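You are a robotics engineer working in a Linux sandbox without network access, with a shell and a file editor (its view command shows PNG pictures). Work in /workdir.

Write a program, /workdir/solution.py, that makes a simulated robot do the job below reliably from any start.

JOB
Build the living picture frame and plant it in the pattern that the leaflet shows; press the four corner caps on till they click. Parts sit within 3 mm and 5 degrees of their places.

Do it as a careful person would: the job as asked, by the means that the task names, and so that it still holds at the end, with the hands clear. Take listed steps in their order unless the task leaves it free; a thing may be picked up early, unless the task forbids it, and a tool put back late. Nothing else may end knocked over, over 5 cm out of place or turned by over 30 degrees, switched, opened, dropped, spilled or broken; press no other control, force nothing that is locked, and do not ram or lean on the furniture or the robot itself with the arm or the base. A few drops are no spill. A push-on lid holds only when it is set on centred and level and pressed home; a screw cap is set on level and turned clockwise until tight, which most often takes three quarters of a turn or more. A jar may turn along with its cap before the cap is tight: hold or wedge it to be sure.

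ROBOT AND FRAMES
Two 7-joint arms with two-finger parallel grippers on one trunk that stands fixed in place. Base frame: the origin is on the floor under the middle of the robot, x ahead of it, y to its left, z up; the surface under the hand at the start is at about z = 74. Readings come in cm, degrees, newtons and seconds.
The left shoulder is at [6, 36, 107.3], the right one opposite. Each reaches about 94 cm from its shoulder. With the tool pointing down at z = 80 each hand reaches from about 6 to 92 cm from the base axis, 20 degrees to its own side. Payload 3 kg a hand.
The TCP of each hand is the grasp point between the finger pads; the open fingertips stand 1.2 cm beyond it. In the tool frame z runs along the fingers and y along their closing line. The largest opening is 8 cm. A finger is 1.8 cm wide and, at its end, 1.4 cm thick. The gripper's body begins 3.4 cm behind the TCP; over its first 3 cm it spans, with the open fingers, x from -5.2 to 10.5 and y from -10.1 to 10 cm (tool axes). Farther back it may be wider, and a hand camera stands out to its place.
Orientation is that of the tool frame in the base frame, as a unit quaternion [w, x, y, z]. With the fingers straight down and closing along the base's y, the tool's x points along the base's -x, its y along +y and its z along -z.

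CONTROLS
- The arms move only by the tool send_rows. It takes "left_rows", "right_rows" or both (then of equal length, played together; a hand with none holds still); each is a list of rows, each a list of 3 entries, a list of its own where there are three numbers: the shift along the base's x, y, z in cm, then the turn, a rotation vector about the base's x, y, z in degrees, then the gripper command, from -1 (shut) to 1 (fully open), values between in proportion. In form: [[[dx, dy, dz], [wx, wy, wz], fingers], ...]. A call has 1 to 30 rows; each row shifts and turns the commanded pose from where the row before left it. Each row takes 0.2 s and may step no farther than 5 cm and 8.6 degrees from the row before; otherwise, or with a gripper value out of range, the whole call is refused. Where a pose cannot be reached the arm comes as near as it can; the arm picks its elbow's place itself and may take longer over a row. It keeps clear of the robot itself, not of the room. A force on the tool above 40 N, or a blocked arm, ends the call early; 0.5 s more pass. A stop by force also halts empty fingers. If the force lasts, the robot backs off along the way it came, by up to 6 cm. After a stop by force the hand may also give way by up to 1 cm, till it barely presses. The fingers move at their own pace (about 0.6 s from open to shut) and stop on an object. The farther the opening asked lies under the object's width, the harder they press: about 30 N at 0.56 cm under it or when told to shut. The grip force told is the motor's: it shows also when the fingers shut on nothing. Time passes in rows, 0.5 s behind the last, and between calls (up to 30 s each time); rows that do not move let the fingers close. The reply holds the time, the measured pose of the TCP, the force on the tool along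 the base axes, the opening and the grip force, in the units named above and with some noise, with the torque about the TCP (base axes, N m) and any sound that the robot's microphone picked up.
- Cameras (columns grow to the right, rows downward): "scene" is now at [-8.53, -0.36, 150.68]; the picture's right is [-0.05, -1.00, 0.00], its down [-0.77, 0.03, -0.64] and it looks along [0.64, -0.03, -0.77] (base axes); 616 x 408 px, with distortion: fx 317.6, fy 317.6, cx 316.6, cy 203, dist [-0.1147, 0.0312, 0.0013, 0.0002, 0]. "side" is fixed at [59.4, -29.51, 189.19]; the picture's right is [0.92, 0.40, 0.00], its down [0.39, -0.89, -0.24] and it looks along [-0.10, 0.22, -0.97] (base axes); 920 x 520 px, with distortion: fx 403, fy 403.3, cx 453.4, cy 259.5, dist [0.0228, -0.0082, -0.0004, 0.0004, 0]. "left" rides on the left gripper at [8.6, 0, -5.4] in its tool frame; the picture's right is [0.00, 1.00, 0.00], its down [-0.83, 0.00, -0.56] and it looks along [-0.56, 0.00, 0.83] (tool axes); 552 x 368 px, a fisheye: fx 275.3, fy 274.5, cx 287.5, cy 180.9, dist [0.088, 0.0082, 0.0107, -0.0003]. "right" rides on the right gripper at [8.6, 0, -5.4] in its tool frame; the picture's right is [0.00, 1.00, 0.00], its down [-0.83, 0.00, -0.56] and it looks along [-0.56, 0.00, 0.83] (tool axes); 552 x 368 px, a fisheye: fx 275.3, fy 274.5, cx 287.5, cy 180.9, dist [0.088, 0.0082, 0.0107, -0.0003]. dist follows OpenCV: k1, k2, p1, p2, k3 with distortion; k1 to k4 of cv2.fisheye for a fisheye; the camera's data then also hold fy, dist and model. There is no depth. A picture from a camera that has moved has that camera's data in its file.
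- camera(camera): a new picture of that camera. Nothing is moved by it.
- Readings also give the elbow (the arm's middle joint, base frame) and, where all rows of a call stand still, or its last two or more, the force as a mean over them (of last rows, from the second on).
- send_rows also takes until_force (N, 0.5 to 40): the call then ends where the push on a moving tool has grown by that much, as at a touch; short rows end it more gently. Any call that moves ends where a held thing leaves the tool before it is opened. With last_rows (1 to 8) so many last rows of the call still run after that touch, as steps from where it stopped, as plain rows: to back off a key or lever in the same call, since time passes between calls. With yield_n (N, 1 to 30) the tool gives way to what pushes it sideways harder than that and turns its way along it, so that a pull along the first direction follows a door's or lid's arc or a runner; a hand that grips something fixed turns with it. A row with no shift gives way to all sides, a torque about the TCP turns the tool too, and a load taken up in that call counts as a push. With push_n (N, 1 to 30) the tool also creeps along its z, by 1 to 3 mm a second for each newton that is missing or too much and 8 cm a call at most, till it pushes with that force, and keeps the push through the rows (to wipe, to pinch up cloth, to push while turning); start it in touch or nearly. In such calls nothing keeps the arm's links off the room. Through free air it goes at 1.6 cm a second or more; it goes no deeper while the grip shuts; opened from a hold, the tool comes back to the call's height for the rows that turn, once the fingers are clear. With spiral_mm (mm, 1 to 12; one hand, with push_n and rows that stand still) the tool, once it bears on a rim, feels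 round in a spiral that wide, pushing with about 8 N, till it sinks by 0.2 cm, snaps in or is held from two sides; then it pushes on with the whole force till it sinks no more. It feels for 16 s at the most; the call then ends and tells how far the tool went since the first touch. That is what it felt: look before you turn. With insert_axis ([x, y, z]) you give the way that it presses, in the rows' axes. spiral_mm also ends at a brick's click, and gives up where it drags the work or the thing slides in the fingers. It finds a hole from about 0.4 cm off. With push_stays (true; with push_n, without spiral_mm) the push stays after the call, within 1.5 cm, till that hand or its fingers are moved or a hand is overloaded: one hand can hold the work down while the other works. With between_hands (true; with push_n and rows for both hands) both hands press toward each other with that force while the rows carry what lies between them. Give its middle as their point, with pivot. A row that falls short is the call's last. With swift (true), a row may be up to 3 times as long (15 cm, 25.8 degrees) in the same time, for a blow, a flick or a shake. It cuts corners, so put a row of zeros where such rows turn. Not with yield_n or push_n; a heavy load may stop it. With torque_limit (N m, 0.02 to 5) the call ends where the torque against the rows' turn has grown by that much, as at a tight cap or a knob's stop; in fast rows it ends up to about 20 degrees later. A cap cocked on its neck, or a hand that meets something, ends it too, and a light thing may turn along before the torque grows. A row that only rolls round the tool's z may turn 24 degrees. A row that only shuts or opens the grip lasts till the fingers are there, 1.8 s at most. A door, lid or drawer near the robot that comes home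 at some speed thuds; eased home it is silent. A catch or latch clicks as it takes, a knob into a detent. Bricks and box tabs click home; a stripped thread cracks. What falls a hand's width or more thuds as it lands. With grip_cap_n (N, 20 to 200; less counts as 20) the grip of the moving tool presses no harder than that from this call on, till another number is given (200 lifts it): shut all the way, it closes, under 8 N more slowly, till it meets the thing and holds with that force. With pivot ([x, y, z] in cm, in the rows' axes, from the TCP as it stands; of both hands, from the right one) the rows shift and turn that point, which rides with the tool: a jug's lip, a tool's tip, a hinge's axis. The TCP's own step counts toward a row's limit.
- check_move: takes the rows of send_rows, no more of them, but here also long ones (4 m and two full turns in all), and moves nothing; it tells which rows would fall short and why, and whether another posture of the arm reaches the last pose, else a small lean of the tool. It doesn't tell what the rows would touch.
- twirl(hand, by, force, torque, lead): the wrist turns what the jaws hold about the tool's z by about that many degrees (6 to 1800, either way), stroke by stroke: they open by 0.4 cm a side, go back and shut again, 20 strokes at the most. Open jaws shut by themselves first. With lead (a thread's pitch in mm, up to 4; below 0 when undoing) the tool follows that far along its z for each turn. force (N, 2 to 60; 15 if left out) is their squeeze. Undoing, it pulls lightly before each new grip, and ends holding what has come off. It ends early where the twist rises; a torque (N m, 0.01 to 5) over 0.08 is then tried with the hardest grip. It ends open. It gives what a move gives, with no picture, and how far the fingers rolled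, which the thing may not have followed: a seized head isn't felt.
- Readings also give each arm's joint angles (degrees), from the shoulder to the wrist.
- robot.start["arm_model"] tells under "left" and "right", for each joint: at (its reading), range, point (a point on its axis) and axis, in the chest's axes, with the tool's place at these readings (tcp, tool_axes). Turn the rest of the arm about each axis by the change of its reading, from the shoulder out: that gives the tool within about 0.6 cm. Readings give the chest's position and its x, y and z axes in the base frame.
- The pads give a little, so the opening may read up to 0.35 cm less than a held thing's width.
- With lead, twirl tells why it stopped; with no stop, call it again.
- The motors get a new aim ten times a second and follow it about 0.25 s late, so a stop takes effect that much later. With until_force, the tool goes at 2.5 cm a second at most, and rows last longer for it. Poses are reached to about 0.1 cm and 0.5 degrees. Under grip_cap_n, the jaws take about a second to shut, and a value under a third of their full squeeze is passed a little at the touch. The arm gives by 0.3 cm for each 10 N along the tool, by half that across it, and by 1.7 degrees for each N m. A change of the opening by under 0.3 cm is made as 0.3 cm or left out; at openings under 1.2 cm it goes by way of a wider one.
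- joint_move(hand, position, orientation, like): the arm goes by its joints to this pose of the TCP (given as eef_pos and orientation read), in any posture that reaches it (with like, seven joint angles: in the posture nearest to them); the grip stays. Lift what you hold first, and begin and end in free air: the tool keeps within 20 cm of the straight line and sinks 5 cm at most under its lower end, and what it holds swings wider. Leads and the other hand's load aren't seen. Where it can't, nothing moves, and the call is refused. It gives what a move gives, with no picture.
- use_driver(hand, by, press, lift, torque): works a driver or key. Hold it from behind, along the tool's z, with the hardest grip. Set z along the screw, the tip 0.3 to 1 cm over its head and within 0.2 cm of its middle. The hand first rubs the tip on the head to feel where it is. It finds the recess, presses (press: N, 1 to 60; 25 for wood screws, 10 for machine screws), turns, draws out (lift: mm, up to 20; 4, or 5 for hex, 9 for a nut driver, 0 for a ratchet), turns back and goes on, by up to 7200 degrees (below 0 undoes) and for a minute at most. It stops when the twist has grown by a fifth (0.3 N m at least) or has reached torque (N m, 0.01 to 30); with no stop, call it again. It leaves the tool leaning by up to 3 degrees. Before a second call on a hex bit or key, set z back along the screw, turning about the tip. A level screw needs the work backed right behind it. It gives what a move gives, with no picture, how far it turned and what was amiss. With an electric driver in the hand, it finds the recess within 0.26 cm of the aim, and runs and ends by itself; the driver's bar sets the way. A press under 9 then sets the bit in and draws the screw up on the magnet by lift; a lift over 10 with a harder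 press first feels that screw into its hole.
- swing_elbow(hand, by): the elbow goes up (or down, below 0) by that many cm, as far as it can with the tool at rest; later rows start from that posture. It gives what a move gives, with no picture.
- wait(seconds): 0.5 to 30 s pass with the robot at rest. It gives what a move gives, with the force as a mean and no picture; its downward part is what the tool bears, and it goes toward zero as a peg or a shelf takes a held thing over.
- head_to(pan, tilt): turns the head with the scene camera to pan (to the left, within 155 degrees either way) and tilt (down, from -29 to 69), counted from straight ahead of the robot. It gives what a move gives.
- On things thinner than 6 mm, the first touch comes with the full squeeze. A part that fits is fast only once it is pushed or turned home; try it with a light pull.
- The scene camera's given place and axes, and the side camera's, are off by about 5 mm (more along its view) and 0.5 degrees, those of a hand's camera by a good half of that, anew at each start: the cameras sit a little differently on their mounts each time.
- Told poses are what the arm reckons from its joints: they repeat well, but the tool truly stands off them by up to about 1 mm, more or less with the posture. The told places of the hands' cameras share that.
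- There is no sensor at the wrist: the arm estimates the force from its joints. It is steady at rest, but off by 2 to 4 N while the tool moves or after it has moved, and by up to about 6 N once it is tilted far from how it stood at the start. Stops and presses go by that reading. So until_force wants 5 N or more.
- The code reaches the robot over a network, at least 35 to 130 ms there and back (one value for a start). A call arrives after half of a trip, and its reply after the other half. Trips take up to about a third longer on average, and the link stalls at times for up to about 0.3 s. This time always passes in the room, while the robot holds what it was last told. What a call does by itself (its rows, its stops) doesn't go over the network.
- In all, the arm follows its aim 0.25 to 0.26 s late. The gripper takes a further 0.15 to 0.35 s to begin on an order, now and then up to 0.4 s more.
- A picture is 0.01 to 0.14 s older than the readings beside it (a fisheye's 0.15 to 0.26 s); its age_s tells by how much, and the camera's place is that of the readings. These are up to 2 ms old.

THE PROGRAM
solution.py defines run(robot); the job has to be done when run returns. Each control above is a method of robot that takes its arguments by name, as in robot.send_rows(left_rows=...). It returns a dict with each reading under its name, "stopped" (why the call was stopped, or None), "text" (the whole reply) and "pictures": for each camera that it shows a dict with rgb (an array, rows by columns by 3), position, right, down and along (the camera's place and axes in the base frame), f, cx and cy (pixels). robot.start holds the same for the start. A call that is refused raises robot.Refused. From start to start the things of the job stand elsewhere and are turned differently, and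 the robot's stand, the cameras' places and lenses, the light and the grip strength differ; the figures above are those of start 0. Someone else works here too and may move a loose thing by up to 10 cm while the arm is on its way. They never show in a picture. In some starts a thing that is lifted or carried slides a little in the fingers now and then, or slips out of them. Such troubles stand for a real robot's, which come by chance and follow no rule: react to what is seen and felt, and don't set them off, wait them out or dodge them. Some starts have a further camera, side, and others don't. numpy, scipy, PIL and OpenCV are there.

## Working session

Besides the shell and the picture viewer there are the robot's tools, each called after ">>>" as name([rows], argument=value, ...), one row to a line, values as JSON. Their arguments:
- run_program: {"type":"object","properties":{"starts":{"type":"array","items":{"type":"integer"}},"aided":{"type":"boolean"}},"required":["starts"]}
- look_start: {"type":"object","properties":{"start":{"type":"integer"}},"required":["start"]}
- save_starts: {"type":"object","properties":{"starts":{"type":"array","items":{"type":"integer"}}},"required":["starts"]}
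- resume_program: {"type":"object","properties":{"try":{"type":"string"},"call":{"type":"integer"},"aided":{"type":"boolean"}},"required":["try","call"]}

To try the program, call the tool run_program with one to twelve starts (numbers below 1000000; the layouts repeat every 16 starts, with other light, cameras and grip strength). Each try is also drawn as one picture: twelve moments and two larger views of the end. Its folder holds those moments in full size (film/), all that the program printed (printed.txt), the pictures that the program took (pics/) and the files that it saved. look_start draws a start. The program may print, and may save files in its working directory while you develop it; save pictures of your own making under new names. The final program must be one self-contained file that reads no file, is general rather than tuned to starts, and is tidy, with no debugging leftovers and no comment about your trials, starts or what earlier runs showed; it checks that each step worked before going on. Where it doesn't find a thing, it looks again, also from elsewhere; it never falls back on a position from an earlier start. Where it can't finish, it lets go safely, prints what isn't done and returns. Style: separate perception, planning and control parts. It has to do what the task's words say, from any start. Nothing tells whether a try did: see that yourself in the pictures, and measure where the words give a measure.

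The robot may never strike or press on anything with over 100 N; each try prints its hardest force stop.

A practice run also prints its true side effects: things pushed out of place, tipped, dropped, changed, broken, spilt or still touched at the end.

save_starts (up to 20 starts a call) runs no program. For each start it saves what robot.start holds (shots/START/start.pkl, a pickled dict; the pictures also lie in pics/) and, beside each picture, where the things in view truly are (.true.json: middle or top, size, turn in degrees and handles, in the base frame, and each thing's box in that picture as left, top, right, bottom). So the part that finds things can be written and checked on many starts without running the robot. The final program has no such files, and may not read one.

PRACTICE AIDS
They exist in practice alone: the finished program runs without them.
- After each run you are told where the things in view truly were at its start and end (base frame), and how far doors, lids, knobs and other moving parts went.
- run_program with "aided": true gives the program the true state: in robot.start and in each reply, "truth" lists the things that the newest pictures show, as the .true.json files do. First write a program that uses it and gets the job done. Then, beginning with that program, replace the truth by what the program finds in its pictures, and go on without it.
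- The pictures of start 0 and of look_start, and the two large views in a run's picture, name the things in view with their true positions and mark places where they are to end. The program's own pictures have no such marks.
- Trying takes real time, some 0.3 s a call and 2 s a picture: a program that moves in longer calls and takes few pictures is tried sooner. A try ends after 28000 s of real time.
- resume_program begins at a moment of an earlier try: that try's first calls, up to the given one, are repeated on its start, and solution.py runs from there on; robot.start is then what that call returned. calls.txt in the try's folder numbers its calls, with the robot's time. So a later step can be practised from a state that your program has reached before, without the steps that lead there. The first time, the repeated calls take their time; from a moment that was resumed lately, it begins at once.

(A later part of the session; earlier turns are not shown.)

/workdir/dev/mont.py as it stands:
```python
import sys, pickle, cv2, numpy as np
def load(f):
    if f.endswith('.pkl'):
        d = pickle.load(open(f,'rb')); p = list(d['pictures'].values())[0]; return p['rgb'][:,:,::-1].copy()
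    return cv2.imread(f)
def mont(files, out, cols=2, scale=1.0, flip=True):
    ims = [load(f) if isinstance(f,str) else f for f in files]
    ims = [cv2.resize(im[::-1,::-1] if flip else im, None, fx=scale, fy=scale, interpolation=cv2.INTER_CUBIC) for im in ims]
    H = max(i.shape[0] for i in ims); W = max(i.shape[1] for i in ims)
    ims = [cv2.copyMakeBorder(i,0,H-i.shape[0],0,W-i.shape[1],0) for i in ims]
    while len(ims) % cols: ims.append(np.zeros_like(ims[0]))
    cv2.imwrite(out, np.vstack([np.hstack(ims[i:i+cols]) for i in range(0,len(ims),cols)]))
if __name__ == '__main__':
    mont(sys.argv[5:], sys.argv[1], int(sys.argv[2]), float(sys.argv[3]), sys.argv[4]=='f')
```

```bash
cd /workdir; cat src/20_kit.py src/35_fit.py
```

```text
# ======================================================================
# The kit, the workplace and the hand
# ======================================================================

PIN_X, PIN_Y, PIN_HEIGHT = 6.4, 12.2, 4.95
BOARD_THICKNESS, GROOVE_DEPTH, FRAME_HEIGHT, CELL_PITCH = 1.2, 0.4, 4.0, 5.8
MAT_THICKNESS, WALL_GAP = 0.9, 14.7
LEAFLET_SIZE, LEAFLET_GAP, LEAFLET_LEAN = (42.0, 29.7), 15.3, 30.0


def outline_edges(rings, spacing):
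    """Samples the edges of the solid that these closed rings span.

    Each row holds a point, the edge's direction and the normals of the two faces that meet there.
    """
    rings = np.asarray(rings, float)
    ahead = np.roll(rings, -1, axis=1)
    axis = unit(np.cross(rings[0], ahead[0]).sum(0))
    if axis @ (rings[-1] - rings[0]).mean(0) < 0:
        return outline_edges(rings[::-1], spacing)
    walls = unit(np.cross(ahead[:-1] - rings[:-1] + ahead[1:] - rings[1:], rings[1:] - rings[:-1]))
    lid = np.broadcast_to(axis, walls[:1].shape)
    faces = np.concatenate([-lid, walls, lid])
    edges = [(rings, ahead, faces[:-1], faces[1:]), (rings[:-1], rings[1:], walls, np.roll(walls, 1, axis=1))]
    rows = []
    for group in edges:
        for start, end, first, second in zip(*(part.reshape(-1, 3) for part in group)):
            count = max(1, round(np.linalg.norm(end - start) / spacing))
            rows += [(start + (end - start) * (i + 0.5) / count, unit(end - start), first, second)
                     for i in range(count)]
    return np.array(rows)


def marking_edges(ring, normal, spacing):
    """Samples a closed line that lies in a face, such as the rim of a hole."""
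    rows = []
    for start, end in zip(ring, np.roll(ring, -1, axis=0)):
        count = max(1, round(np.linalg.norm(end - start) / spacing))
        rows += [(start + (end - start) * (i + 0.5) / count, unit(end - start), normal, normal) for i in range(count)]
    return np.array(rows)


def circle(radius, x, y, z, count=16):
    angles = np.arange(count) * 2 * np.pi / count
    return np.stack([x + radius * np.cos(angles), y + radius * np.sin(angles), np.full(count, z)], axis=1)


def rectangle(half_x, half_y, z):
    return np.array([(-half_x, -half_y, z), (half_x, -half_y, z), (half_x, half_y, z), (-half_x, half_y, z)])


def rounded_square(half, radius, z):
    angles = np.radians([quarter * 90 + step * 30 for quarter in range(4) for step in range(4)])
    centres = np.repeat([(1, 1), (-1, 1), (-1, -1), (1, -1)], 4, axis=0) * (half - radius)
    return np.c_[centres + radius * np.c_[np.cos(angles), np.sin(angles)], np.full(16, z)]


def round_block(radius, bottom, top):
    return Boxes.union(Boxes.spanning((-radius, radius, -0.55 * radius, 0.55 * radius, bottom, top)).moved(turn(Z, angle))
                       for angle in (0, 60, 120))


def slat_edges(half_profile, thickness, holes=()):
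    """A slat along x, from the half of its side view at positive x, listed from the bottom up."""
    profile = list(half_profile) + [(-x, z) for x, z in reversed(half_profile)]
    rings = [[(x, y, z) for x, z in profile] for y in (-thickness / 2, thickness / 2)]
    rims = [marking_edges(circle(0.39, side * x, 0, z, 12), Z * facing, 1.0)
            for x, z, facing in holes for side in (-1, 1)]
    return np.concatenate([outline_edges(rings, 0.45), *rims])


@dataclass(eq=False)
class Kind:
    """A sort of part. Its frame has x along its length and z up, as it sits in the finished picture."""
    name: str
    materials: tuple
    count: int
    edges: np.ndarray
    body: Boxes
    bites: tuple          # how far the fingertips may reach down it, the best first
    entry: float          # how far over its seat it may first touch something
    symmetry: int = 2
    rounding: float = 0.0
    taper: float = 0.0    # how far it may rock between the pads, because its sides slant
    crown: Boxes = field(default_factory=Boxes)
    bearing: Boxes = None  # where flat pads get a hold on it, if that is not all of its body

    @cached_property
    def solid(self):
        return self.body + self.crown

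    @cached_property
    def half(self):
        return np.abs(self.edges[:, 0]).max((0,))

    @cached_property
    def core(self):
        """Boxes that lie inside the body and may hide its edges."""
        return self.body.grown(-0.13) if self.is_slat else Boxes()

    @property
    def is_slat(self):
        return self.symmetry == 2

    @cached_property
    def rests(self):
        """The ways in which the part may lie: upright, on its side and upside down."""
        return np.array([turn(X, angle) for angle in (0, 90, 180)])

    def depth(self, poses):
        """How far the part's lowest point lies under its middle."""
        return -(poses[..., 2, :3] @ self.edges[::2, 0].T).min(-1)

    @cached_property
    def twins(self):
        """The turns that leave the part looking the same."""
        return np.array([turn(Z, 360 * k / self.symmetry) for k in range(self.symmetry)])


def notch(middle):
    return [(middle + 0.65, 1.9), (middle + 0.45, 1.7), (middle + 0.45, 0.2),
            (middle - 0.45, 0.2), (middle - 0.45, 1.7), (middle - 0.65, 1.9)]


CAP_PROFILE = ((0.88, -0.76), (0.88, 0.44), (0.65, 0.64), (0.25, 0.76))
PLUG_PROFILE = ((1.85, -1.5), (2.04, -1.32), (2.27, 1.26), (2.18, 1.5))
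LONG_SIDE = Kind(
    "long side", ("red",), 2,
    slat_edges([(13.2, -2), (13.2, 0), (11.2, 0), (11.2, 2)], 2.0, [(PIN_Y, 0, 1), (PIN_Y, -2, -1)]),
    Boxes.spanning((-13.2, 13.2, -1, 1, -2, 0), (-11.2, 11.2, -1, 1, -2, 2)), (2.3, 1.7, 0.95), 4.95, rounding=0.1)
SHORT_SIDE = Kind(
    "short side", ("red",), 2,
    slat_edges([(5.4, -2), (5.4, 0), (7.4, 0), (7.4, 2)], 2.0, [(PIN_X, 2, 1), (PIN_X, 0, -1)]),
    Boxes.spanning((-7.4, 7.4, -1, 1, 0, 2), (-5.4, 5.4, -1, 1, -2, 2)), (2.3, 1.7, 0.95), 2.95, rounding=0.1)
LONG_DIVIDER = Kind(
    "long divider", ("pale",), 1,
    slat_edges([(11.05, -1.9), (11.15, -1.8), (11.15, 1.65), (10.9, 1.9), *notch(CELL_PITCH), *notch(0)[:3]], 0.8),
    Boxes.spanning((-11.15, 11.15, -0.4, 0.4, -1.9, 0.2),
                   *[(side * a, side * b, -0.4, 0.4, -1.9, 1.9) for a, b in ((0.45, 5.35), (6.25, 11.15))
                     for side in (-1, 1)]), (2.2, 1.6, 0.65), 4.4)
SHORT_DIVIDER = Kind(
    "short divider", ("pale",), 3,
    slat_edges([(0.45, 0), (0.45, -1.5), (0.65, -1.7), (5.15, -1.7), (5.3, -1.55), (5.3, 1.45), (5.05, 1.7)], 0.8),
    Boxes.spanning((-5.3, 5.3, -0.4, 0.4, 0, 1.7),
                   *[(side * 0.45, side * 5.3, -0.4, 0.4, -1.7, 1.7) for side in (-1, 1)]), (2.0, 1.5, 0.65), 4.0)
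CAP = Kind(
    "cap", ("brass", "gold"), 4,
    np.concatenate([outline_edges([circle(radius, 0, 0, z, 24) for radius, z in CAP_PROFILE], 0.25),
                    marking_edges(circle(0.33, 0, 0, -0.76, 12), -Z, 1.0)]),
    round_block(0.85, -0.74, 0.74), (1.2, 1.4, 0.95), 0.95, symmetry=24,
    bearing=Boxes.spanning((-0.12, 0.12, -0.9, 0.9, -0.76, 0.44), (-0.25, 0.25, -0.25, 0.25, -0.76, 0.76)))
PLUG = Kind(
    "plug", ("soil",), 8,
    np.concatenate([outline_edges([rounded_square(half, 0.6, z) for half, z in PLUG_PROFILE], 0.3),
                    *[marking_edges(carry(side, np.array([(2.27, -1.6, 1.26), (2.27, 1.6, 1.26)])), side[:3, 0], 0.6)
                      for side in turn(Z, (0, 90, 180, 270))]]),
    Boxes.spanning((-2.22, 2.22, -1.85, 1.85, -1.45, 1.5), (-1.85, 1.85, -2.22, 2.22, -1.45, 1.5)),
    (0.9, 2.2), 4.0, symmetry=4, taper=3.5,
    crown=Boxes.spanning((-0.5, 0.5, -0.5, 0.5, 1.5, 2.5)) + round_block(1.85, 2.2, 3.4) + round_block(1.35, 3.0, 4.45))
KINDS = (LONG_SIDE, SHORT_SIDE, CAP, LONG_DIVIDER, SHORT_DIVIDER, PLUG)

# The board's frame lies in the middle of its top, with x towards the leaflet and y to the left.
PINS = [(x * PIN_X, y * PIN_Y) for x in (1, -1) for y in (1, -1)]
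CELLS = [(x * CELL_PITCH, y * CELL_PITCH) for x in (0.5, -0.5) for y in (1.5, 0.5, -0.5, -1.5)]
BOARD = Kind(
    "base board", ("pale",), 1,
    np.concatenate([outline_edges([rectangle(7.4, 13.2, z) for z in (-BOARD_THICKNESS, 0)], 0.5),
                    marking_edges(rectangle(0.45, 11.2, 0), Z, 0.7)]),
    Boxes.spanning((-7.4, 7.4, -13.2, 13.2, -BOARD_THICKNESS, 0)), (), 0.0,
    crown=Boxes.spanning(*[(x - 0.3, x + 0.3, y - 0.3, y + 0.3, 0, PIN_HEIGHT) for x, y in PINS]))

# The hand in the tool's frame.
FINGERTIP = 1.2
CAMERA_MOUNT = make_pose(np.array([(0, 1, 0), (-0.8274, 0, -0.5616), (-0.5616, 0, 0.8274)]).T, (8.6, 0, -5.4))
POINTING_DOWN = turn(Y, 180)
PALM = Boxes.spanning((-2.3, 2.3, -10.2, 10.2, -7.0, -3.4), (-3.2, 3.2, -10.4, 10.4, -11.5, -6.5),
                      (-5.2, -2.0, -1.9, 1.9, -8.1, -4.2))
CAMERA_BODY = Boxes.spanning((7.3, 11.3, -1.7, 1.7, -8.4, -4.6), (3.0, 8.0, -1.0, 1.0, -10.0, -6.3))
WRIST = Boxes.spanning((-6.5, 6.5, -8.5, 8.5, -15.0, -10.5), (-5.5, 5.5, -5.5, 5.5, -29.0, -15.0))


def fingers(opening):
    inner = opening / 2
    one = Boxes.spanning((-0.9, 0.9, inner, inner + 1.45, -0.8, FINGERTIP),
                         (-1.05, 1.05, inner + 1.0, inner + 2.65, -3.5, -2.3))
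    one += Boxes([shift(0, inner + 1.56, -0.72) @ turn(X, 19.4)], [(0.95, 0.5, 1.85)])
    return one + one.moved(turn(Z, 180))


def hand_boxes(opening):
    return fingers(opening) + PALM + CAMERA_BODY + WRIST
# ======================================================================
# Perception: fitting a model to the edges in pictures
# ======================================================================

EDGE_NOISE = 1.5                                             # pixels
POSTURE_NOISE = np.array([0.03, 0.03, 0.03, 0.06, 0.06, 0.06])   # of a camera's told pose
MOUNT_NOISE = np.array([0.3, 0.3, 0.7, 0.35, 0.35, 0.35])
SEARCH_STEP = 0.5                                            # pixels


class Trace:
    """The edges of a model that one view should show, and where that view has them."""

    def __init__(self, kind, pose, view, blockers):
        points, directions, first, second = kind.edges.transpose(1, 0, 2)
        eye = carry(inverse(pose), view.pose[:3, 3])
        rays = unit(points - eye)
        facing = np.stack([-(first * rays).sum(1), -(second * rays).sum(1)])
        outline = (facing.max(0) > 0) & (facing.min(0) <= 0)
        bend = (first * second).sum(1)
        marking = (bend > 0.999) & (facing.min(0) > 0.25)
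        crease = (bend < 0.75) & (facing.min(0) > 0.18)
        across = unit(np.cross(directions, rays))
        across *= np.where((across * (first + second)).sum(1) < 0, -1, 1)[:, None]
        points = points + kind.rounding * (np.where(outline[:, None], across, unit(first + second))
                                           - (first + second) / (1 + bend)[:, None]) * ~marking[:, None]
        keep = np.flatnonzero(outline | marking | crease)
        own = (kind.core + kind.crown.grown(0.15)).moved(pose)
        keep = keep[view.shows(carry(pose, points[keep]), blockers + own)]
        self.kind, self.view, self.points = kind, view, points[keep]
        self.outline, self.crosswise = outline[keep], np.abs(directions[keep, 0]) < 0.7
        grazing = (bend < 0.5) & (facing.max(0) < 0.18)
        self.trust = np.select([outline & grazing, crease], [0.25, 0.5], 1.0)[keep]
        self.pixels = view.project(carry(pose, self.points))
        along = unit(view.project(carry(pose, self.points + 0.01 * directions[keep])) - self.pixels)
        outward = view.project(carry(pose, self.points + 0.01 * across[keep])) - self.pixels
        self.normals = along[:, ::-1] * (1, -1)
        self.normals *= np.where((self.normals * outward).sum(1) < 0, -1, 1)[:, None]
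        self.offsets = self.weights = np.zeros(len(keep))

    def profiles(self, image, offsets):
        along = self.normals[:, ::-1] * (1, -1)
        lines = self.pixels[:, None] + offsets[:, None] * self.normals[:, None]
        return sum(sample(image, lines + side * along[:, None]) for side in (-1.0, 0.0, 1.0)) / 3

    def take_peaks(self, strength, offsets, reach):
        """Keeps the strongest peak of each line, nearer ones preferred."""
        inner = strength[:, 1:-1]
        peaks = (inner >= strength[:, :-2]) & (inner > strength[:, 2:])
        merit = peaks * inner * np.exp(-0.5 * (offsets[1:-1] / (0.7 * reach)) ** 2)
        rows, best = np.arange(len(merit)), merit.argmax(1) + 1
        left, top, right = (strength[rows, best + side] for side in (-1, 0, 1))
        between = np.clip(0.5 * (left - right) / np.minimum(left - 2 * top + right, -1e-9), -1, 1)
        self.offsets = offsets[best] + between * (offsets[1] - offsets[0])
        return np.where(merit.max(1) > 0, top, 0.0)

    def find_edges(self, reach):
        """Looks along each normal for a step in colour."""
        offsets = np.arange(-reach - 1.5, reach + 1.6, SEARCH_STEP)
        colours = self.profiles(self.view.sharp, offsets)
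        steps = colours[:, 2:] - colours[:, :-2]
        grey = steps.mean(2, keepdims=True)
        strength = np.linalg.norm(grey + 2.0 * (steps - grey), axis=2)
        top = self.take_peaks(strength, offsets[1:-1], reach)
        floor = 1.5 * self.view.grain + 0.8
        self.weights = np.clip(top / floor - 1, 0, 1) * self.trust

    def find_borders(self, reach):
        """Looks along each outline's normal for the place where the part's material ends."""
        offsets = np.arange(-reach - 4.0, reach + 4.1, 1.0)
        share = self.profiles(self.view.material(*self.kind.materials), offsets)
        kernel = np.array([[1, 1, 1, 0, -1, -1, -1]], np.float32) / 3
        strength = cv2.filter2D(share, -1, kernel)[:, 3:-3] if len(share) else share[:, 3:-3]
        self.weights = np.clip(2 * self.take_peaks(strength, offsets[3:-3], reach) - 0.4, 0, 1) * self.outline

    def linearise(self, pose, pivot, camera):
        """Misfits in pixels, and how they change with small motions about the pivot and of the camera."""
        points = carry(inverse(camera) @ pose, self.points)
        pixels = self.view.lens(points + np.array([np.zeros(3), X, Y, Z])[:, None] * 1e-3)
        slope = ((pixels[1:] - pixels[0]) * self.normals).sum(2).T / 1e-3
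        misfit = ((pixels[0] - self.pixels) * self.normals).sum(1) - self.offsets
        own = slope @ camera[:3, :3].T @ pivot[:3, :3]
        arms = carry(inverse(pivot) @ pose, self.points)
        return misfit, np.c_[own, np.radians(np.cross(arms, own))], -np.c_[slope, np.radians(np.cross(points, slope))]

    def matches(self, tolerance):
        """For each point, whether an edge lies within about so many pixels of it."""
        self.find_edges(2.5)
        return self.weights / self.trust * np.exp(-0.5 * (self.offsets / tolerance) ** 2)

    def votes(self):
        """For each point of the outline: whether an edge lies there, the material's share inside and outside,
        and whether the point belongs to an end of the part."""
        shares = self.profiles(self.view.material(*self.kind.materials), np.array([-3.0, 3.0]))
        return np.c_[self.matches(1.2), shares, self.crosswise][self.outline]


def fit_pose(kind, guess, views, spread, borders=(), edges=(3.0, 1.5), blockers=Boxes(), pivot=None, calibrate=False):
    """Refines a pose, first on the material's borders and then on edges, within the reaches given in pixels.

    The spread tells how far the guess may be off along and about the pivot's axes, which are the base
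    frame's unless told otherwise. With calibrate, the mount of the views' camera is corrected as well.
    """
    pivot = shift(guess[:3, 3]) if pivot is None else pivot
    eye, pose, offset = views[0].eye, guess, inverse(pivot) @ guess
    noise = np.r_[spread, MOUNT_NOISE if calibrate else np.full(6, 1e-4), np.tile(POSTURE_NOISE, len(views))]
    state = np.zeros(len(noise))
    if calibrate:
        state[6:12] = np.r_[eye.correction[:3, 3], rotation_vector(eye.correction)]
    for finder, reach in [(Trace.find_borders, r) for r in borders] + [(Trace.find_edges, r) for r in edges]:
        traces = [Trace(kind, pose, view, blockers) for view in views]
        for trace in traces:
            finder(trace, reach)
        for tolerance in (reach, 0.6 * reach, 0.4 * reach):
            normal, pull = np.diag(noise ** -2.0), -state / noise ** 2
            for index, trace in enumerate(traces):
                own = np.arange(6) + 12 + 6 * index
                misfit, by_model, by_camera = trace.linearise(pose, pivot, trace.view.pose @ small_motion(state[own]))
                weights = trace.weights / (1 + (misfit / tolerance) ** 2) ** 2 / EDGE_NOISE ** 2
                rows, columns = np.c_[by_model, by_camera, by_camera], np.r_[:12, own]
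                normal[np.ix_(columns, columns)] += rows.T @ (rows * weights[:, None])
                pull[columns] -= rows.T @ (weights * misfit)
            step = np.linalg.solve(normal, pull)
            state += step
            pivot = pivot @ small_motion(step[:6])
            pose = pivot @ offset
            if calibrate:
                eye.correction = small_motion(state[6:12])
    return pose


def support(kind, pose, views, blockers=Boxes()):
    """How well outline and colour bear a part out, from 0 to 1. Little outline in view counts as little support.

    A slat's long edges fit anywhere along it, so its ends have to fit as well.
    """
    edge, inside, outside, ends = np.concatenate([Trace(kind, pose, view, blockers).votes() for view in views]).T
    votes, count = edge * (0.7 + 0.3 * inside), max(len(edge), 15)
    by_edges = votes.sum() / count
    if kind.is_slat and ends.sum() > 5:
        by_edges = min(by_edges, 0.4 * by_edges + 0.6 * votes @ ends / ends.sum() + 0.1)
    by_colour = (edge * np.maximum(inside, 0.3) + inside * (1 - outside)).sum() / (2 * count)
    return float(by_edges + by_colour) / 2


def agreement(kind, pose, views, blockers):
    """For a part that is expected there: the share of its edges, along and across it, that the pictures show."""
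    traces = [Trace(kind, pose, view, blockers) for view in views]
    found, crosswise = np.concatenate([np.c_[trace.matches(2.0), trace.crosswise] for trace in traces]).T
    share = found.sum() / max(len(found), 15, 0.04 * len(kind.edges))
    groups = [group for group in (found[crosswise > 0], found[crosswise == 0]) if len(group) > 5]
    return float(min([share] + [(share + group.mean()) / 2 + 0.05 for group in groups]))


def filling(kind, pose, views, blockers):
    """How much of what lies just inside a part's outline looks like its material."""
    inside = np.concatenate([Trace(kind, pose, view, blockers).votes()[:, 1] for view in views])
    return float(inside.sum() / max(len(inside), 5))
```

```bash
cd /workdir; cat dev/q8.py; cat dev/trace.py; cat dev/ex7.py; cat dev/env.py; ls runs | tail -30; df -h . | tail -1
```

```text
from env import *
import sys
rows=[]
for run in sorted(os.path.basename(r) for a in sys.argv[2:] for r in glob.glob(f'/workdir/runs/{a}*')):
    L=read_log(run); pics=[r for n,kw,r in L if n=='camera']; k=0
    for n,c,p,ld in snaps(run,'examine'):
        if p>230: break
        sc,slot,part,views,board=ld(); kind=slot.kind
        if kind is CAP: continue
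        seat=board@slot.pose
        T=[t for v in views for t in pics[v.pic-1].get('truth') or [] if kind_of(t['name']) is kind]
        want=seat[:3,3]+(Z*1.43 if kind is PLUG else 0)
        t=min(T,key=lambda t:np.linalg.norm(t['centre']-want),default=None)
        d=np.linalg.norm(t['centre']-want) if t else 9; ok=d<.6 and t['tilt']<4
        res=sc.examine(slot,part,views,board)
        bl=sc.blockers(part).grown(-0.05) + BOARD.body.grown(-0.05).moved(board)
        rows.append((run,p,kind.name,len(views),ok,bool(res),agreement(kind,part.pose,views,bl),filling(kind,part.pose,views,bl),d,t and t['tilt']))
pickle.dump(rows,open(sys.argv[1],'wb'))
# ---- development tracer (never part of the final file)
import pickle as _pickle, time as _time, resource as _resource, traceback as _traceback
np.set_printoptions(precision=2, suppress=True, linewidth=200)
class _Logged:
    def __init__(s, robot):
        s.r, s.start, s.Refused, s.n, s.pics, s.t, s.truth = robot, robot.start, robot.Refused, 0, 0, 0.0, None
        s.f = open('log.pkl', 'wb') if 'REPLAY' not in globals() else None
        s.dump(('start', {}, robot.start))
    def dump(s, e):
        r = {k: v for k, v in e[2].items() if k != 'text'}; r['text'] = '\n'.join(l for l in e[2].get('text', '').splitlines() if 'heard' in l or e[0] == 'check_move')
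        if 'pictures' in r: r['pictures'] = {c: {k: v for k, v in p.items() if k != 'rgb'} for c, p in r['pictures'].items()}
        if s.f: _pickle.dump((e[0], e[1], r), s.f); s.f.flush()
    def __getattr__(s, name):
        def call(**kw):
            r = getattr(s.r, name)(**kw); s.n += 1; s.pics += name == 'camera'; s.t = r.get('time', s.t)
            if name == 'camera': s.truth = r.get('truth')
            s.dump((name, kw, r))
            if 'spiral_mm' in kw: _say('  spiral', r.get('stopped'), [l for l in r['text'].splitlines() if not l.startswith(('left_', 'right_', 'chest', 'head', 'time'))])
            heard = [l for l in r.get('text', '').splitlines() if 'heard' in l]
            if heard or (r.get('stopped') and 'as much as was asked' not in r['stopped']): _say('!!', heard, r.get('stopped'))
            return r
        return call
_R = None; _J = None
import builtins as _b, sys as _sys
_out = open('trace.txt', 'w') if 'REPLAY' not in globals() else _sys.stdout
def _say(*a): _b.print('[%d p%d %.0fs]' % (_R.n, _R.pics, _R.t), *a, file=_out, flush=True)
def print(*a):
    _say(*a)
    if not str(a[0]).startswith('Mishap'): _b.print(str(a[0])[:110])
def _six(p): return np.r_[p[:3, 3], rotation_vector(p)]
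class _P(_pickle.Pickler):
    def persistent_id(s, o):
        if isinstance(o, type) and o in (Scene, Bench, Part, Slot, Boxes): return ('class', o.__name__)
        if isinstance(o, Kind): return ('kind', o.name)
        if isinstance(o, View): return ('view', o.pic, o.args, o.eye.correction.tolist(), o.eye.mat_colour.tolist())
_snaps = open('snaps.pkl', 'wb')
def _keep(name, *a):
    import io; b = io.BytesIO(); _P(b).dump(a); _pickle.dump((name, _R.n, _R.pics, b.getvalue()), _snaps); _snaps.flush()
def _wrap(owner, name, before=None, after=None):
    get, put = (owner.get, owner.__setitem__) if isinstance(owner, dict) else (lambda n: getattr(owner, n), lambda n, v: setattr(owner, n, v))
    f = get(name)
    def g(*a, **k):
        t = _time.process_time(); b = before(*a, **k) if before else None
        r = f(*a, **k)
        if after: after(r, b, _time.process_time() - t, *a, **k)
        return r
    put(name, g)
def _leg(l, part):
    a, b, r = l.tool_at(part), l.goal @ l.grasp, l.arm.reach
    return f'{l.arm.name[0]} c{l.cost:.1f} o{l.opening:.1f} k{l.skew:.0f} g{l.grasp[:3,3].round(1).tolist()} yaw {r.yaw_and_roll(a)[0]:.0f}>{r.yaw_and_roll(b)[0]:.0f} tilt {angle_between(a[:3,2],-Z):.0f}>{angle_between(b[:3,2],-Z):.0f}'
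def _part(p): return f'{p.plant} {p.kind.name} {p.place.round(1).tolist()} t{p.tilt:.0f}'.strip()
_G = globals()
_wrap(_G, 'calibrate_on_board', after=lambda r, b, t, g, v, **k: _say('cal', None if r is None else _six(r), _six(v[0].eye.correction), len(v)))
_wrap(_G, 'measure_mat', after=lambda r, *a: _say('mat', r))
_wrap(_G, 'read_pattern', after=lambda r, *a: _say('pattern', r))
def _plan(r): return [None] if r is None else [_part(r.part), '->', r.slot, *([_leg(l, r.part) for l in r.legs] if isinstance(r, Transfer) else ['PRESS'])]
_wrap(_G, 'plan_next', after=lambda r, b, t, *a: _say('PLAN %.1fs' % t, *_plan(r)))
_wrap(_G, 'plan_next', lambda s, arms: _keep('plan', s))
def _tag(v, b, t, a): v.pic, v.args = _R.pics, (a.pose[:3, 3].tolist(), a.width)
_wrap(Arm, 'look', after=_tag)
for _n in ('search', 'track', 'track_held', 'board_in', 'board_among', 'examine', 'stranger_near'): _wrap(Scene, _n, lambda *a, _n=_n: _keep(_n, *a))
_wrap(Scene, 'board_among', after=lambda r, b, t, s, v, bd: _say('  among %.1fs' % t, None if r is None else _six(inverse(bd) @ r)[[0, 1, 5]]))
_wrap(Scene, 'search', lambda s, *a: list(s.parts), lambda r, b, t, s, *a: _say('search %.1fs' % t, 'dropped', [_part(p) for p in b if p not in s.parts], 'new', [_part(p) for p in s.parts if p not in b], 'missing', [k.name for k in KINDS if s.missing(k)], 'MB', _resource.getrusage(0).ru_maxrss // 1024))
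_wrap(Scene, 'track', lambda s, p, *a: p.pose, lambda r, b, t, s, p, v, *a: _say('  track', r, _six(inverse(b) @ p.pose), 'sup %.2f' % agreement(p.kind, p.pose, [v], s.blockers(p))))
_wrap(Scene, 'track_held', lambda s, p, *a: p.pose, lambda r, b, t, s, p, v, bl, *u: _say('  held', _six(inverse(v.tool) @ p.pose @ inverse(b) @ v.tool), 'sup %.2f' % agreement(p.kind, p.pose, [v], bl.grown(-.05))))
_wrap(Scene, 'board_in', after=lambda r, b, t, s, v, bd, u=Boxes(): _say('  board', None if r is None else _six(inverse(bd) @ r)[[0, 1, 5]], '%.2f' % agreement(s.assembly, bd if r is None else r, v, u + boxes_of(p for p in s.parts if p in s.loose or not p.kind.is_slat).grown(.25)), _six(inverse(s.bench.site) @ s.bench.board)[[0, 1, 5]]))
_wrap(Scene, 'examine', after=lambda r, b, t, s, slot, p, v, bd: _say('  examine', r, len(v), (p.pose - bd @ slot.pose)[:3, 3], np.array(slot.misfit(bd, p.pose))))
_wrap(Arm, 'take_hold', after=lambda r, b, t, a, p, w: _say('  hold %.2f' % a.width))
_wrap(Hands, 'line_up', after=lambda r, b, t, h, a, *x: _say('  lined', (a.load.pose - r)[:2, 3], rotation_vector(a.load.pose @ inverse(r))))
_wrap(Hands, 'lower_into', after=lambda r, b, t, h, a, g, *x, **k: _say('  rise %.2f' % a.rise_over(g), (a.load.pose - g)[:2, 3], 'F', a.force))
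_wrap(_G, 'speck_drift', after=lambda r, *a: _say('  drift %.1f' % r))
_wrap(Arm, 'unwind', after=lambda r, b, t, a, g: _say('  unwind', a.name, a.winding))
_wrap(Arm, 'raise_elbow', lambda a: a.winding, lambda r, b, t, a: _say('  elbow', a.name, b, a.winding))
_wrap(Hands, 'touch_board', after=lambda r, *a: _say('touch', r))
_run = run
def run(robot):
    global _R
    _R = _Logged(robot)
    try:
        _run(_R)
        if 'truth' in robot.start: _R.camera(camera='scene')
    except Exception as e:
        _say(_traceback.format_exc()); _b.print('CRASH', repr(e)[:150])
    finally: _say('END cpu %.0f' % _time.process_time(), 'MB', _resource.getrusage(0).ru_maxrss // 1024)
_rng = None; _left = {}; _armed = [False]
_follow, _put = Arm.follow, Hands.put_in
def _put_in(self, arm, slot, goal):
    _armed[0] = self.bench.board if _left.get(slot.kind) and _rng.random() < _left[slot.kind] / max(len(self.scene.open_slots), 1) * 1.3 else None
    try: return _put(self, arm, slot, goal)
    finally: _armed[0] = None
def _follow2(self, path, stride=STRIDE):
    if self.load and _armed[0] is not None and _armed[0] is not False and len(path) > 5:
        loc = carry(inverse(_armed[0]), (path @ inverse(self.grasp))[:, :3, 3])
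        over = np.flatnonzero((np.abs(loc[:, 0]) < 7.5) & (np.abs(loc[:, 1]) < 13.3))
        if len(over):
            i = max(int(_rng.choice(over)), 1); part = self.load; _left[part.kind] -= 1; _armed[0] = None
            _follow(self, path[:i + 1], stride); w = self.width
            self.load = None; self.set_opening(min(w + 2, 8)); self.settle()
            _say('INJECT', part.kind.name, part.plant, loc[i])
            raise Mishap('dropped on purpose', part.place, part)
    return _follow(self, path, stride)
Arm.follow, Hands.put_in = _follow2, _put_in
_run0 = _run
def _run(robot):
    global _rng
    _rng = np.random.default_rng(int(abs(robot.start['left_eef_pos'][0]) * 1000))
    _left.update({CAP: 1, SHORT_DIVIDER: int(_rng.random() < .5), LONG_DIVIDER: int(_rng.random() < .3), SHORT_SIDE: int(_rng.random() < .3), PLUG: 2})
    _run0(robot)
import os
os.environ['OMP_NUM_THREADS']='1'; os.environ['OPENBLAS_NUM_THREADS']='1'
import sys, glob, pickle, json, time
sys.path.insert(0,'/workdir/dev')
for _f in sorted(glob.glob('/workdir/src/*.py')): exec(compile(open(_f).read(), _f, 'exec'), globals())
from mont import mont
np.set_printoptions(precision=2, suppress=True, linewidth=190)
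def load_view(f, eyes):
    d = pickle.load(open(f,'rb')); h,p = list(d['pictures'].items())[0]
    if h=='scene': return View(p, eyes.setdefault(h,Eye()))
    return View(p, eyes.setdefault(h,Eye()), d['last'][h+'_eef_pos'], d['last'][h+'_grip_width'])
def truth(s): return json.load(open(f'/workdir/shots/{s%16}/pics/000_scene.true.json'))['things']
def true_board(s):
    c=[t for t in truth(s) if t['name']=='long divider'][0]['centre']; return shift(c[0]+15.5,c[1],76.1)
def draw(view, items, scale=2, blockers=None, gamma=0.75):
    im = cv2.resize((255*(view.rgb[:,:,::-1]/255.)**gamma).astype(np.uint8),None,fx=scale,fy=scale,interpolation=cv2.INTER_CUBIC)
    for kind,pose in items:
        t = Trace(kind,pose,view,blockers or Boxes())
        for p,o in zip(t.pixels,t.outline): cv2.circle(im,tuple(np.round((p+.5)*scale-.5).astype(int).tolist()),1,(255,0,255) if o else (255,255,0),-1)
    return im
def six(p): return np.r_[p[:3,3], rotation_vector(p)]
STARTS=[17,18,19,20,21,25,27,30,31]
def kind_of(name):
    return LONG_SIDE if name=='long frame side' else SHORT_SIDE if name=='short frame side' else LONG_DIVIDER if name=='long divider' else SHORT_DIVIDER if name=='short divider' else PLUG if 'plug' in name else None
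def true_parts(s):
    out=[]
    for t in truth(s):
        k=kind_of(t['name'])
        if k is None: continue
        p=shift(t['centre'])@turn(Z,t['yaw'])
        if k is PLUG: p=p@shift(0,0,1.5-t['size'][2]/2)
        out.append((k,p,t['name'],t['tilt']))
    return out
def calibrated(s):
    cal=pickle.load(open('/workdir/dev/cal.pkl','rb')); eyes={'left':Eye(),'right':Eye()}
    eyes['left'].correction=cal[s,'L'][1]; eyes['right'].correction=cal[s,'R'][1]
    eyes['left'].mat_colour=cal[s,'L'][2]; eyes['right'].mat_colour=cal[s,'R'][2]
    return eyes, cal[s,'R'][0]
PAL=dict(mat=(0,90,0),table=(230,230,230),grey=(130,130,130),red=(0,0,255),pale=(0,170,255),soil=(0,0,0),brass=(255,255,0),gold=(0,255,255),green=(100,255,100),blue=(255,80,0),purple=(255,0,200))
def classmap(v): return np.uint8(np.clip(sum(v.material(m)[...,None]*PAL[m] for m in MATERIALS),0,255))
def DEBUG(*a): pass
def perr(kind,a,b):
    d=inverse(a)@b; ang=min(np.linalg.norm(rotation_vector(d@t)) for t in kind.twins); return np.r_[b[:3,3]-a[:3,3],ang]
def png_view(f, eye, opening):
    d=json.load(open(f[:-3]+'json')); d['rgb']=cv2.imread(f)[:,:,::-1]; v=View(d,eye)
    return View(d,eye,(v.told@inverse(CAMERA_MOUNT))[:3,3],opening)
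def crop(view, items, point, half=45, scale=5, blockers=None):
    im=draw(view,items,scale,blockers); c=(view.project(np.asarray(point))*scale).astype(int); h=half*scale
    im=cv2.copyMakeBorder(im,h,h,h,h,0); c=np.clip(c,0,np.array(im.shape[1::-1])-2*h); return im[c[1]:c[1]+2*h,c[0]:c[0]+2*h]
def read_log(run):
    run=run if '/' in run else glob.glob(f'/workdir/runs/{run}*')[-1]
    out=[]; f=open(run+'/log.pkl','rb')
    while True:
        try: out.append(pickle.load(f))
        except EOFError: break
    fs=sorted(glob.glob(run+'/pics/*.png'),key=lambda f:int(os.path.basename(f).split('_')[0])); fs=[f for f in fs if not os.path.basename(f).startswith('000_')]
    for n,(name,kw,r) in enumerate(out):
        for c,p in (r.get('pictures') or {}).items():
            p['file']=run+f'/pics/000_{c}.png' if n==0 else fs.pop(0) if fs else None
    return out

import io
def snaps(run, name=None):
    """yields (name, call, pic, loader); loader() gives the call's arguments"""
    run='/workdir/runs/'+run; f=open(run+'/snaps.pkl','rb')
    fs=sorted(glob.glob(run+'/pics/*.png'),key=lambda f:int(os.path.basename(f).split('_')[0])); fs=[x for x in fs if not os.path.basename(x).startswith('000_')]
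    class U(pickle.Unpickler):
        def persistent_load(s,p):
            if p[0]=='class': return globals()[p[1]]
            if p[0]=='kind': return {k.name:k for k in KINDS+(BOARD,)}[p[1]]
            e=Eye(); e.correction=np.array(p[3]); e.mat_colour=np.array(p[4]); x=fs[p[1]-1]
            d=json.load(open(x[:-3]+'json')); d['rgb']=cv2.imread(x)[:,:,::-1]; v=View(d,e,*p[2]); v.pic=p[1]; v.file=x; return v
    while True:
        try: n,c,p,b=pickle.load(f)
        except EOFError: return
        if name is None or n==name: yield n,c,p,(lambda b=b: U(io.BytesIO(b)).load())
029_start41
029_start48
029_start49
029_start50
029_start52
029_start55
029_start73
029_start79
030_start48
030_start55
031_start107
031_start155
031_start32
031_start44
031_start55
031_start79
032_start32
032_start41
032_start44
032_start55
032_start56
032_start59
032_start60
032_start69
033_start64
033_start65
033_start66
033_start68
033_start70
033_start72
/dev/vda        252G  6.1G   76G   8% /
```

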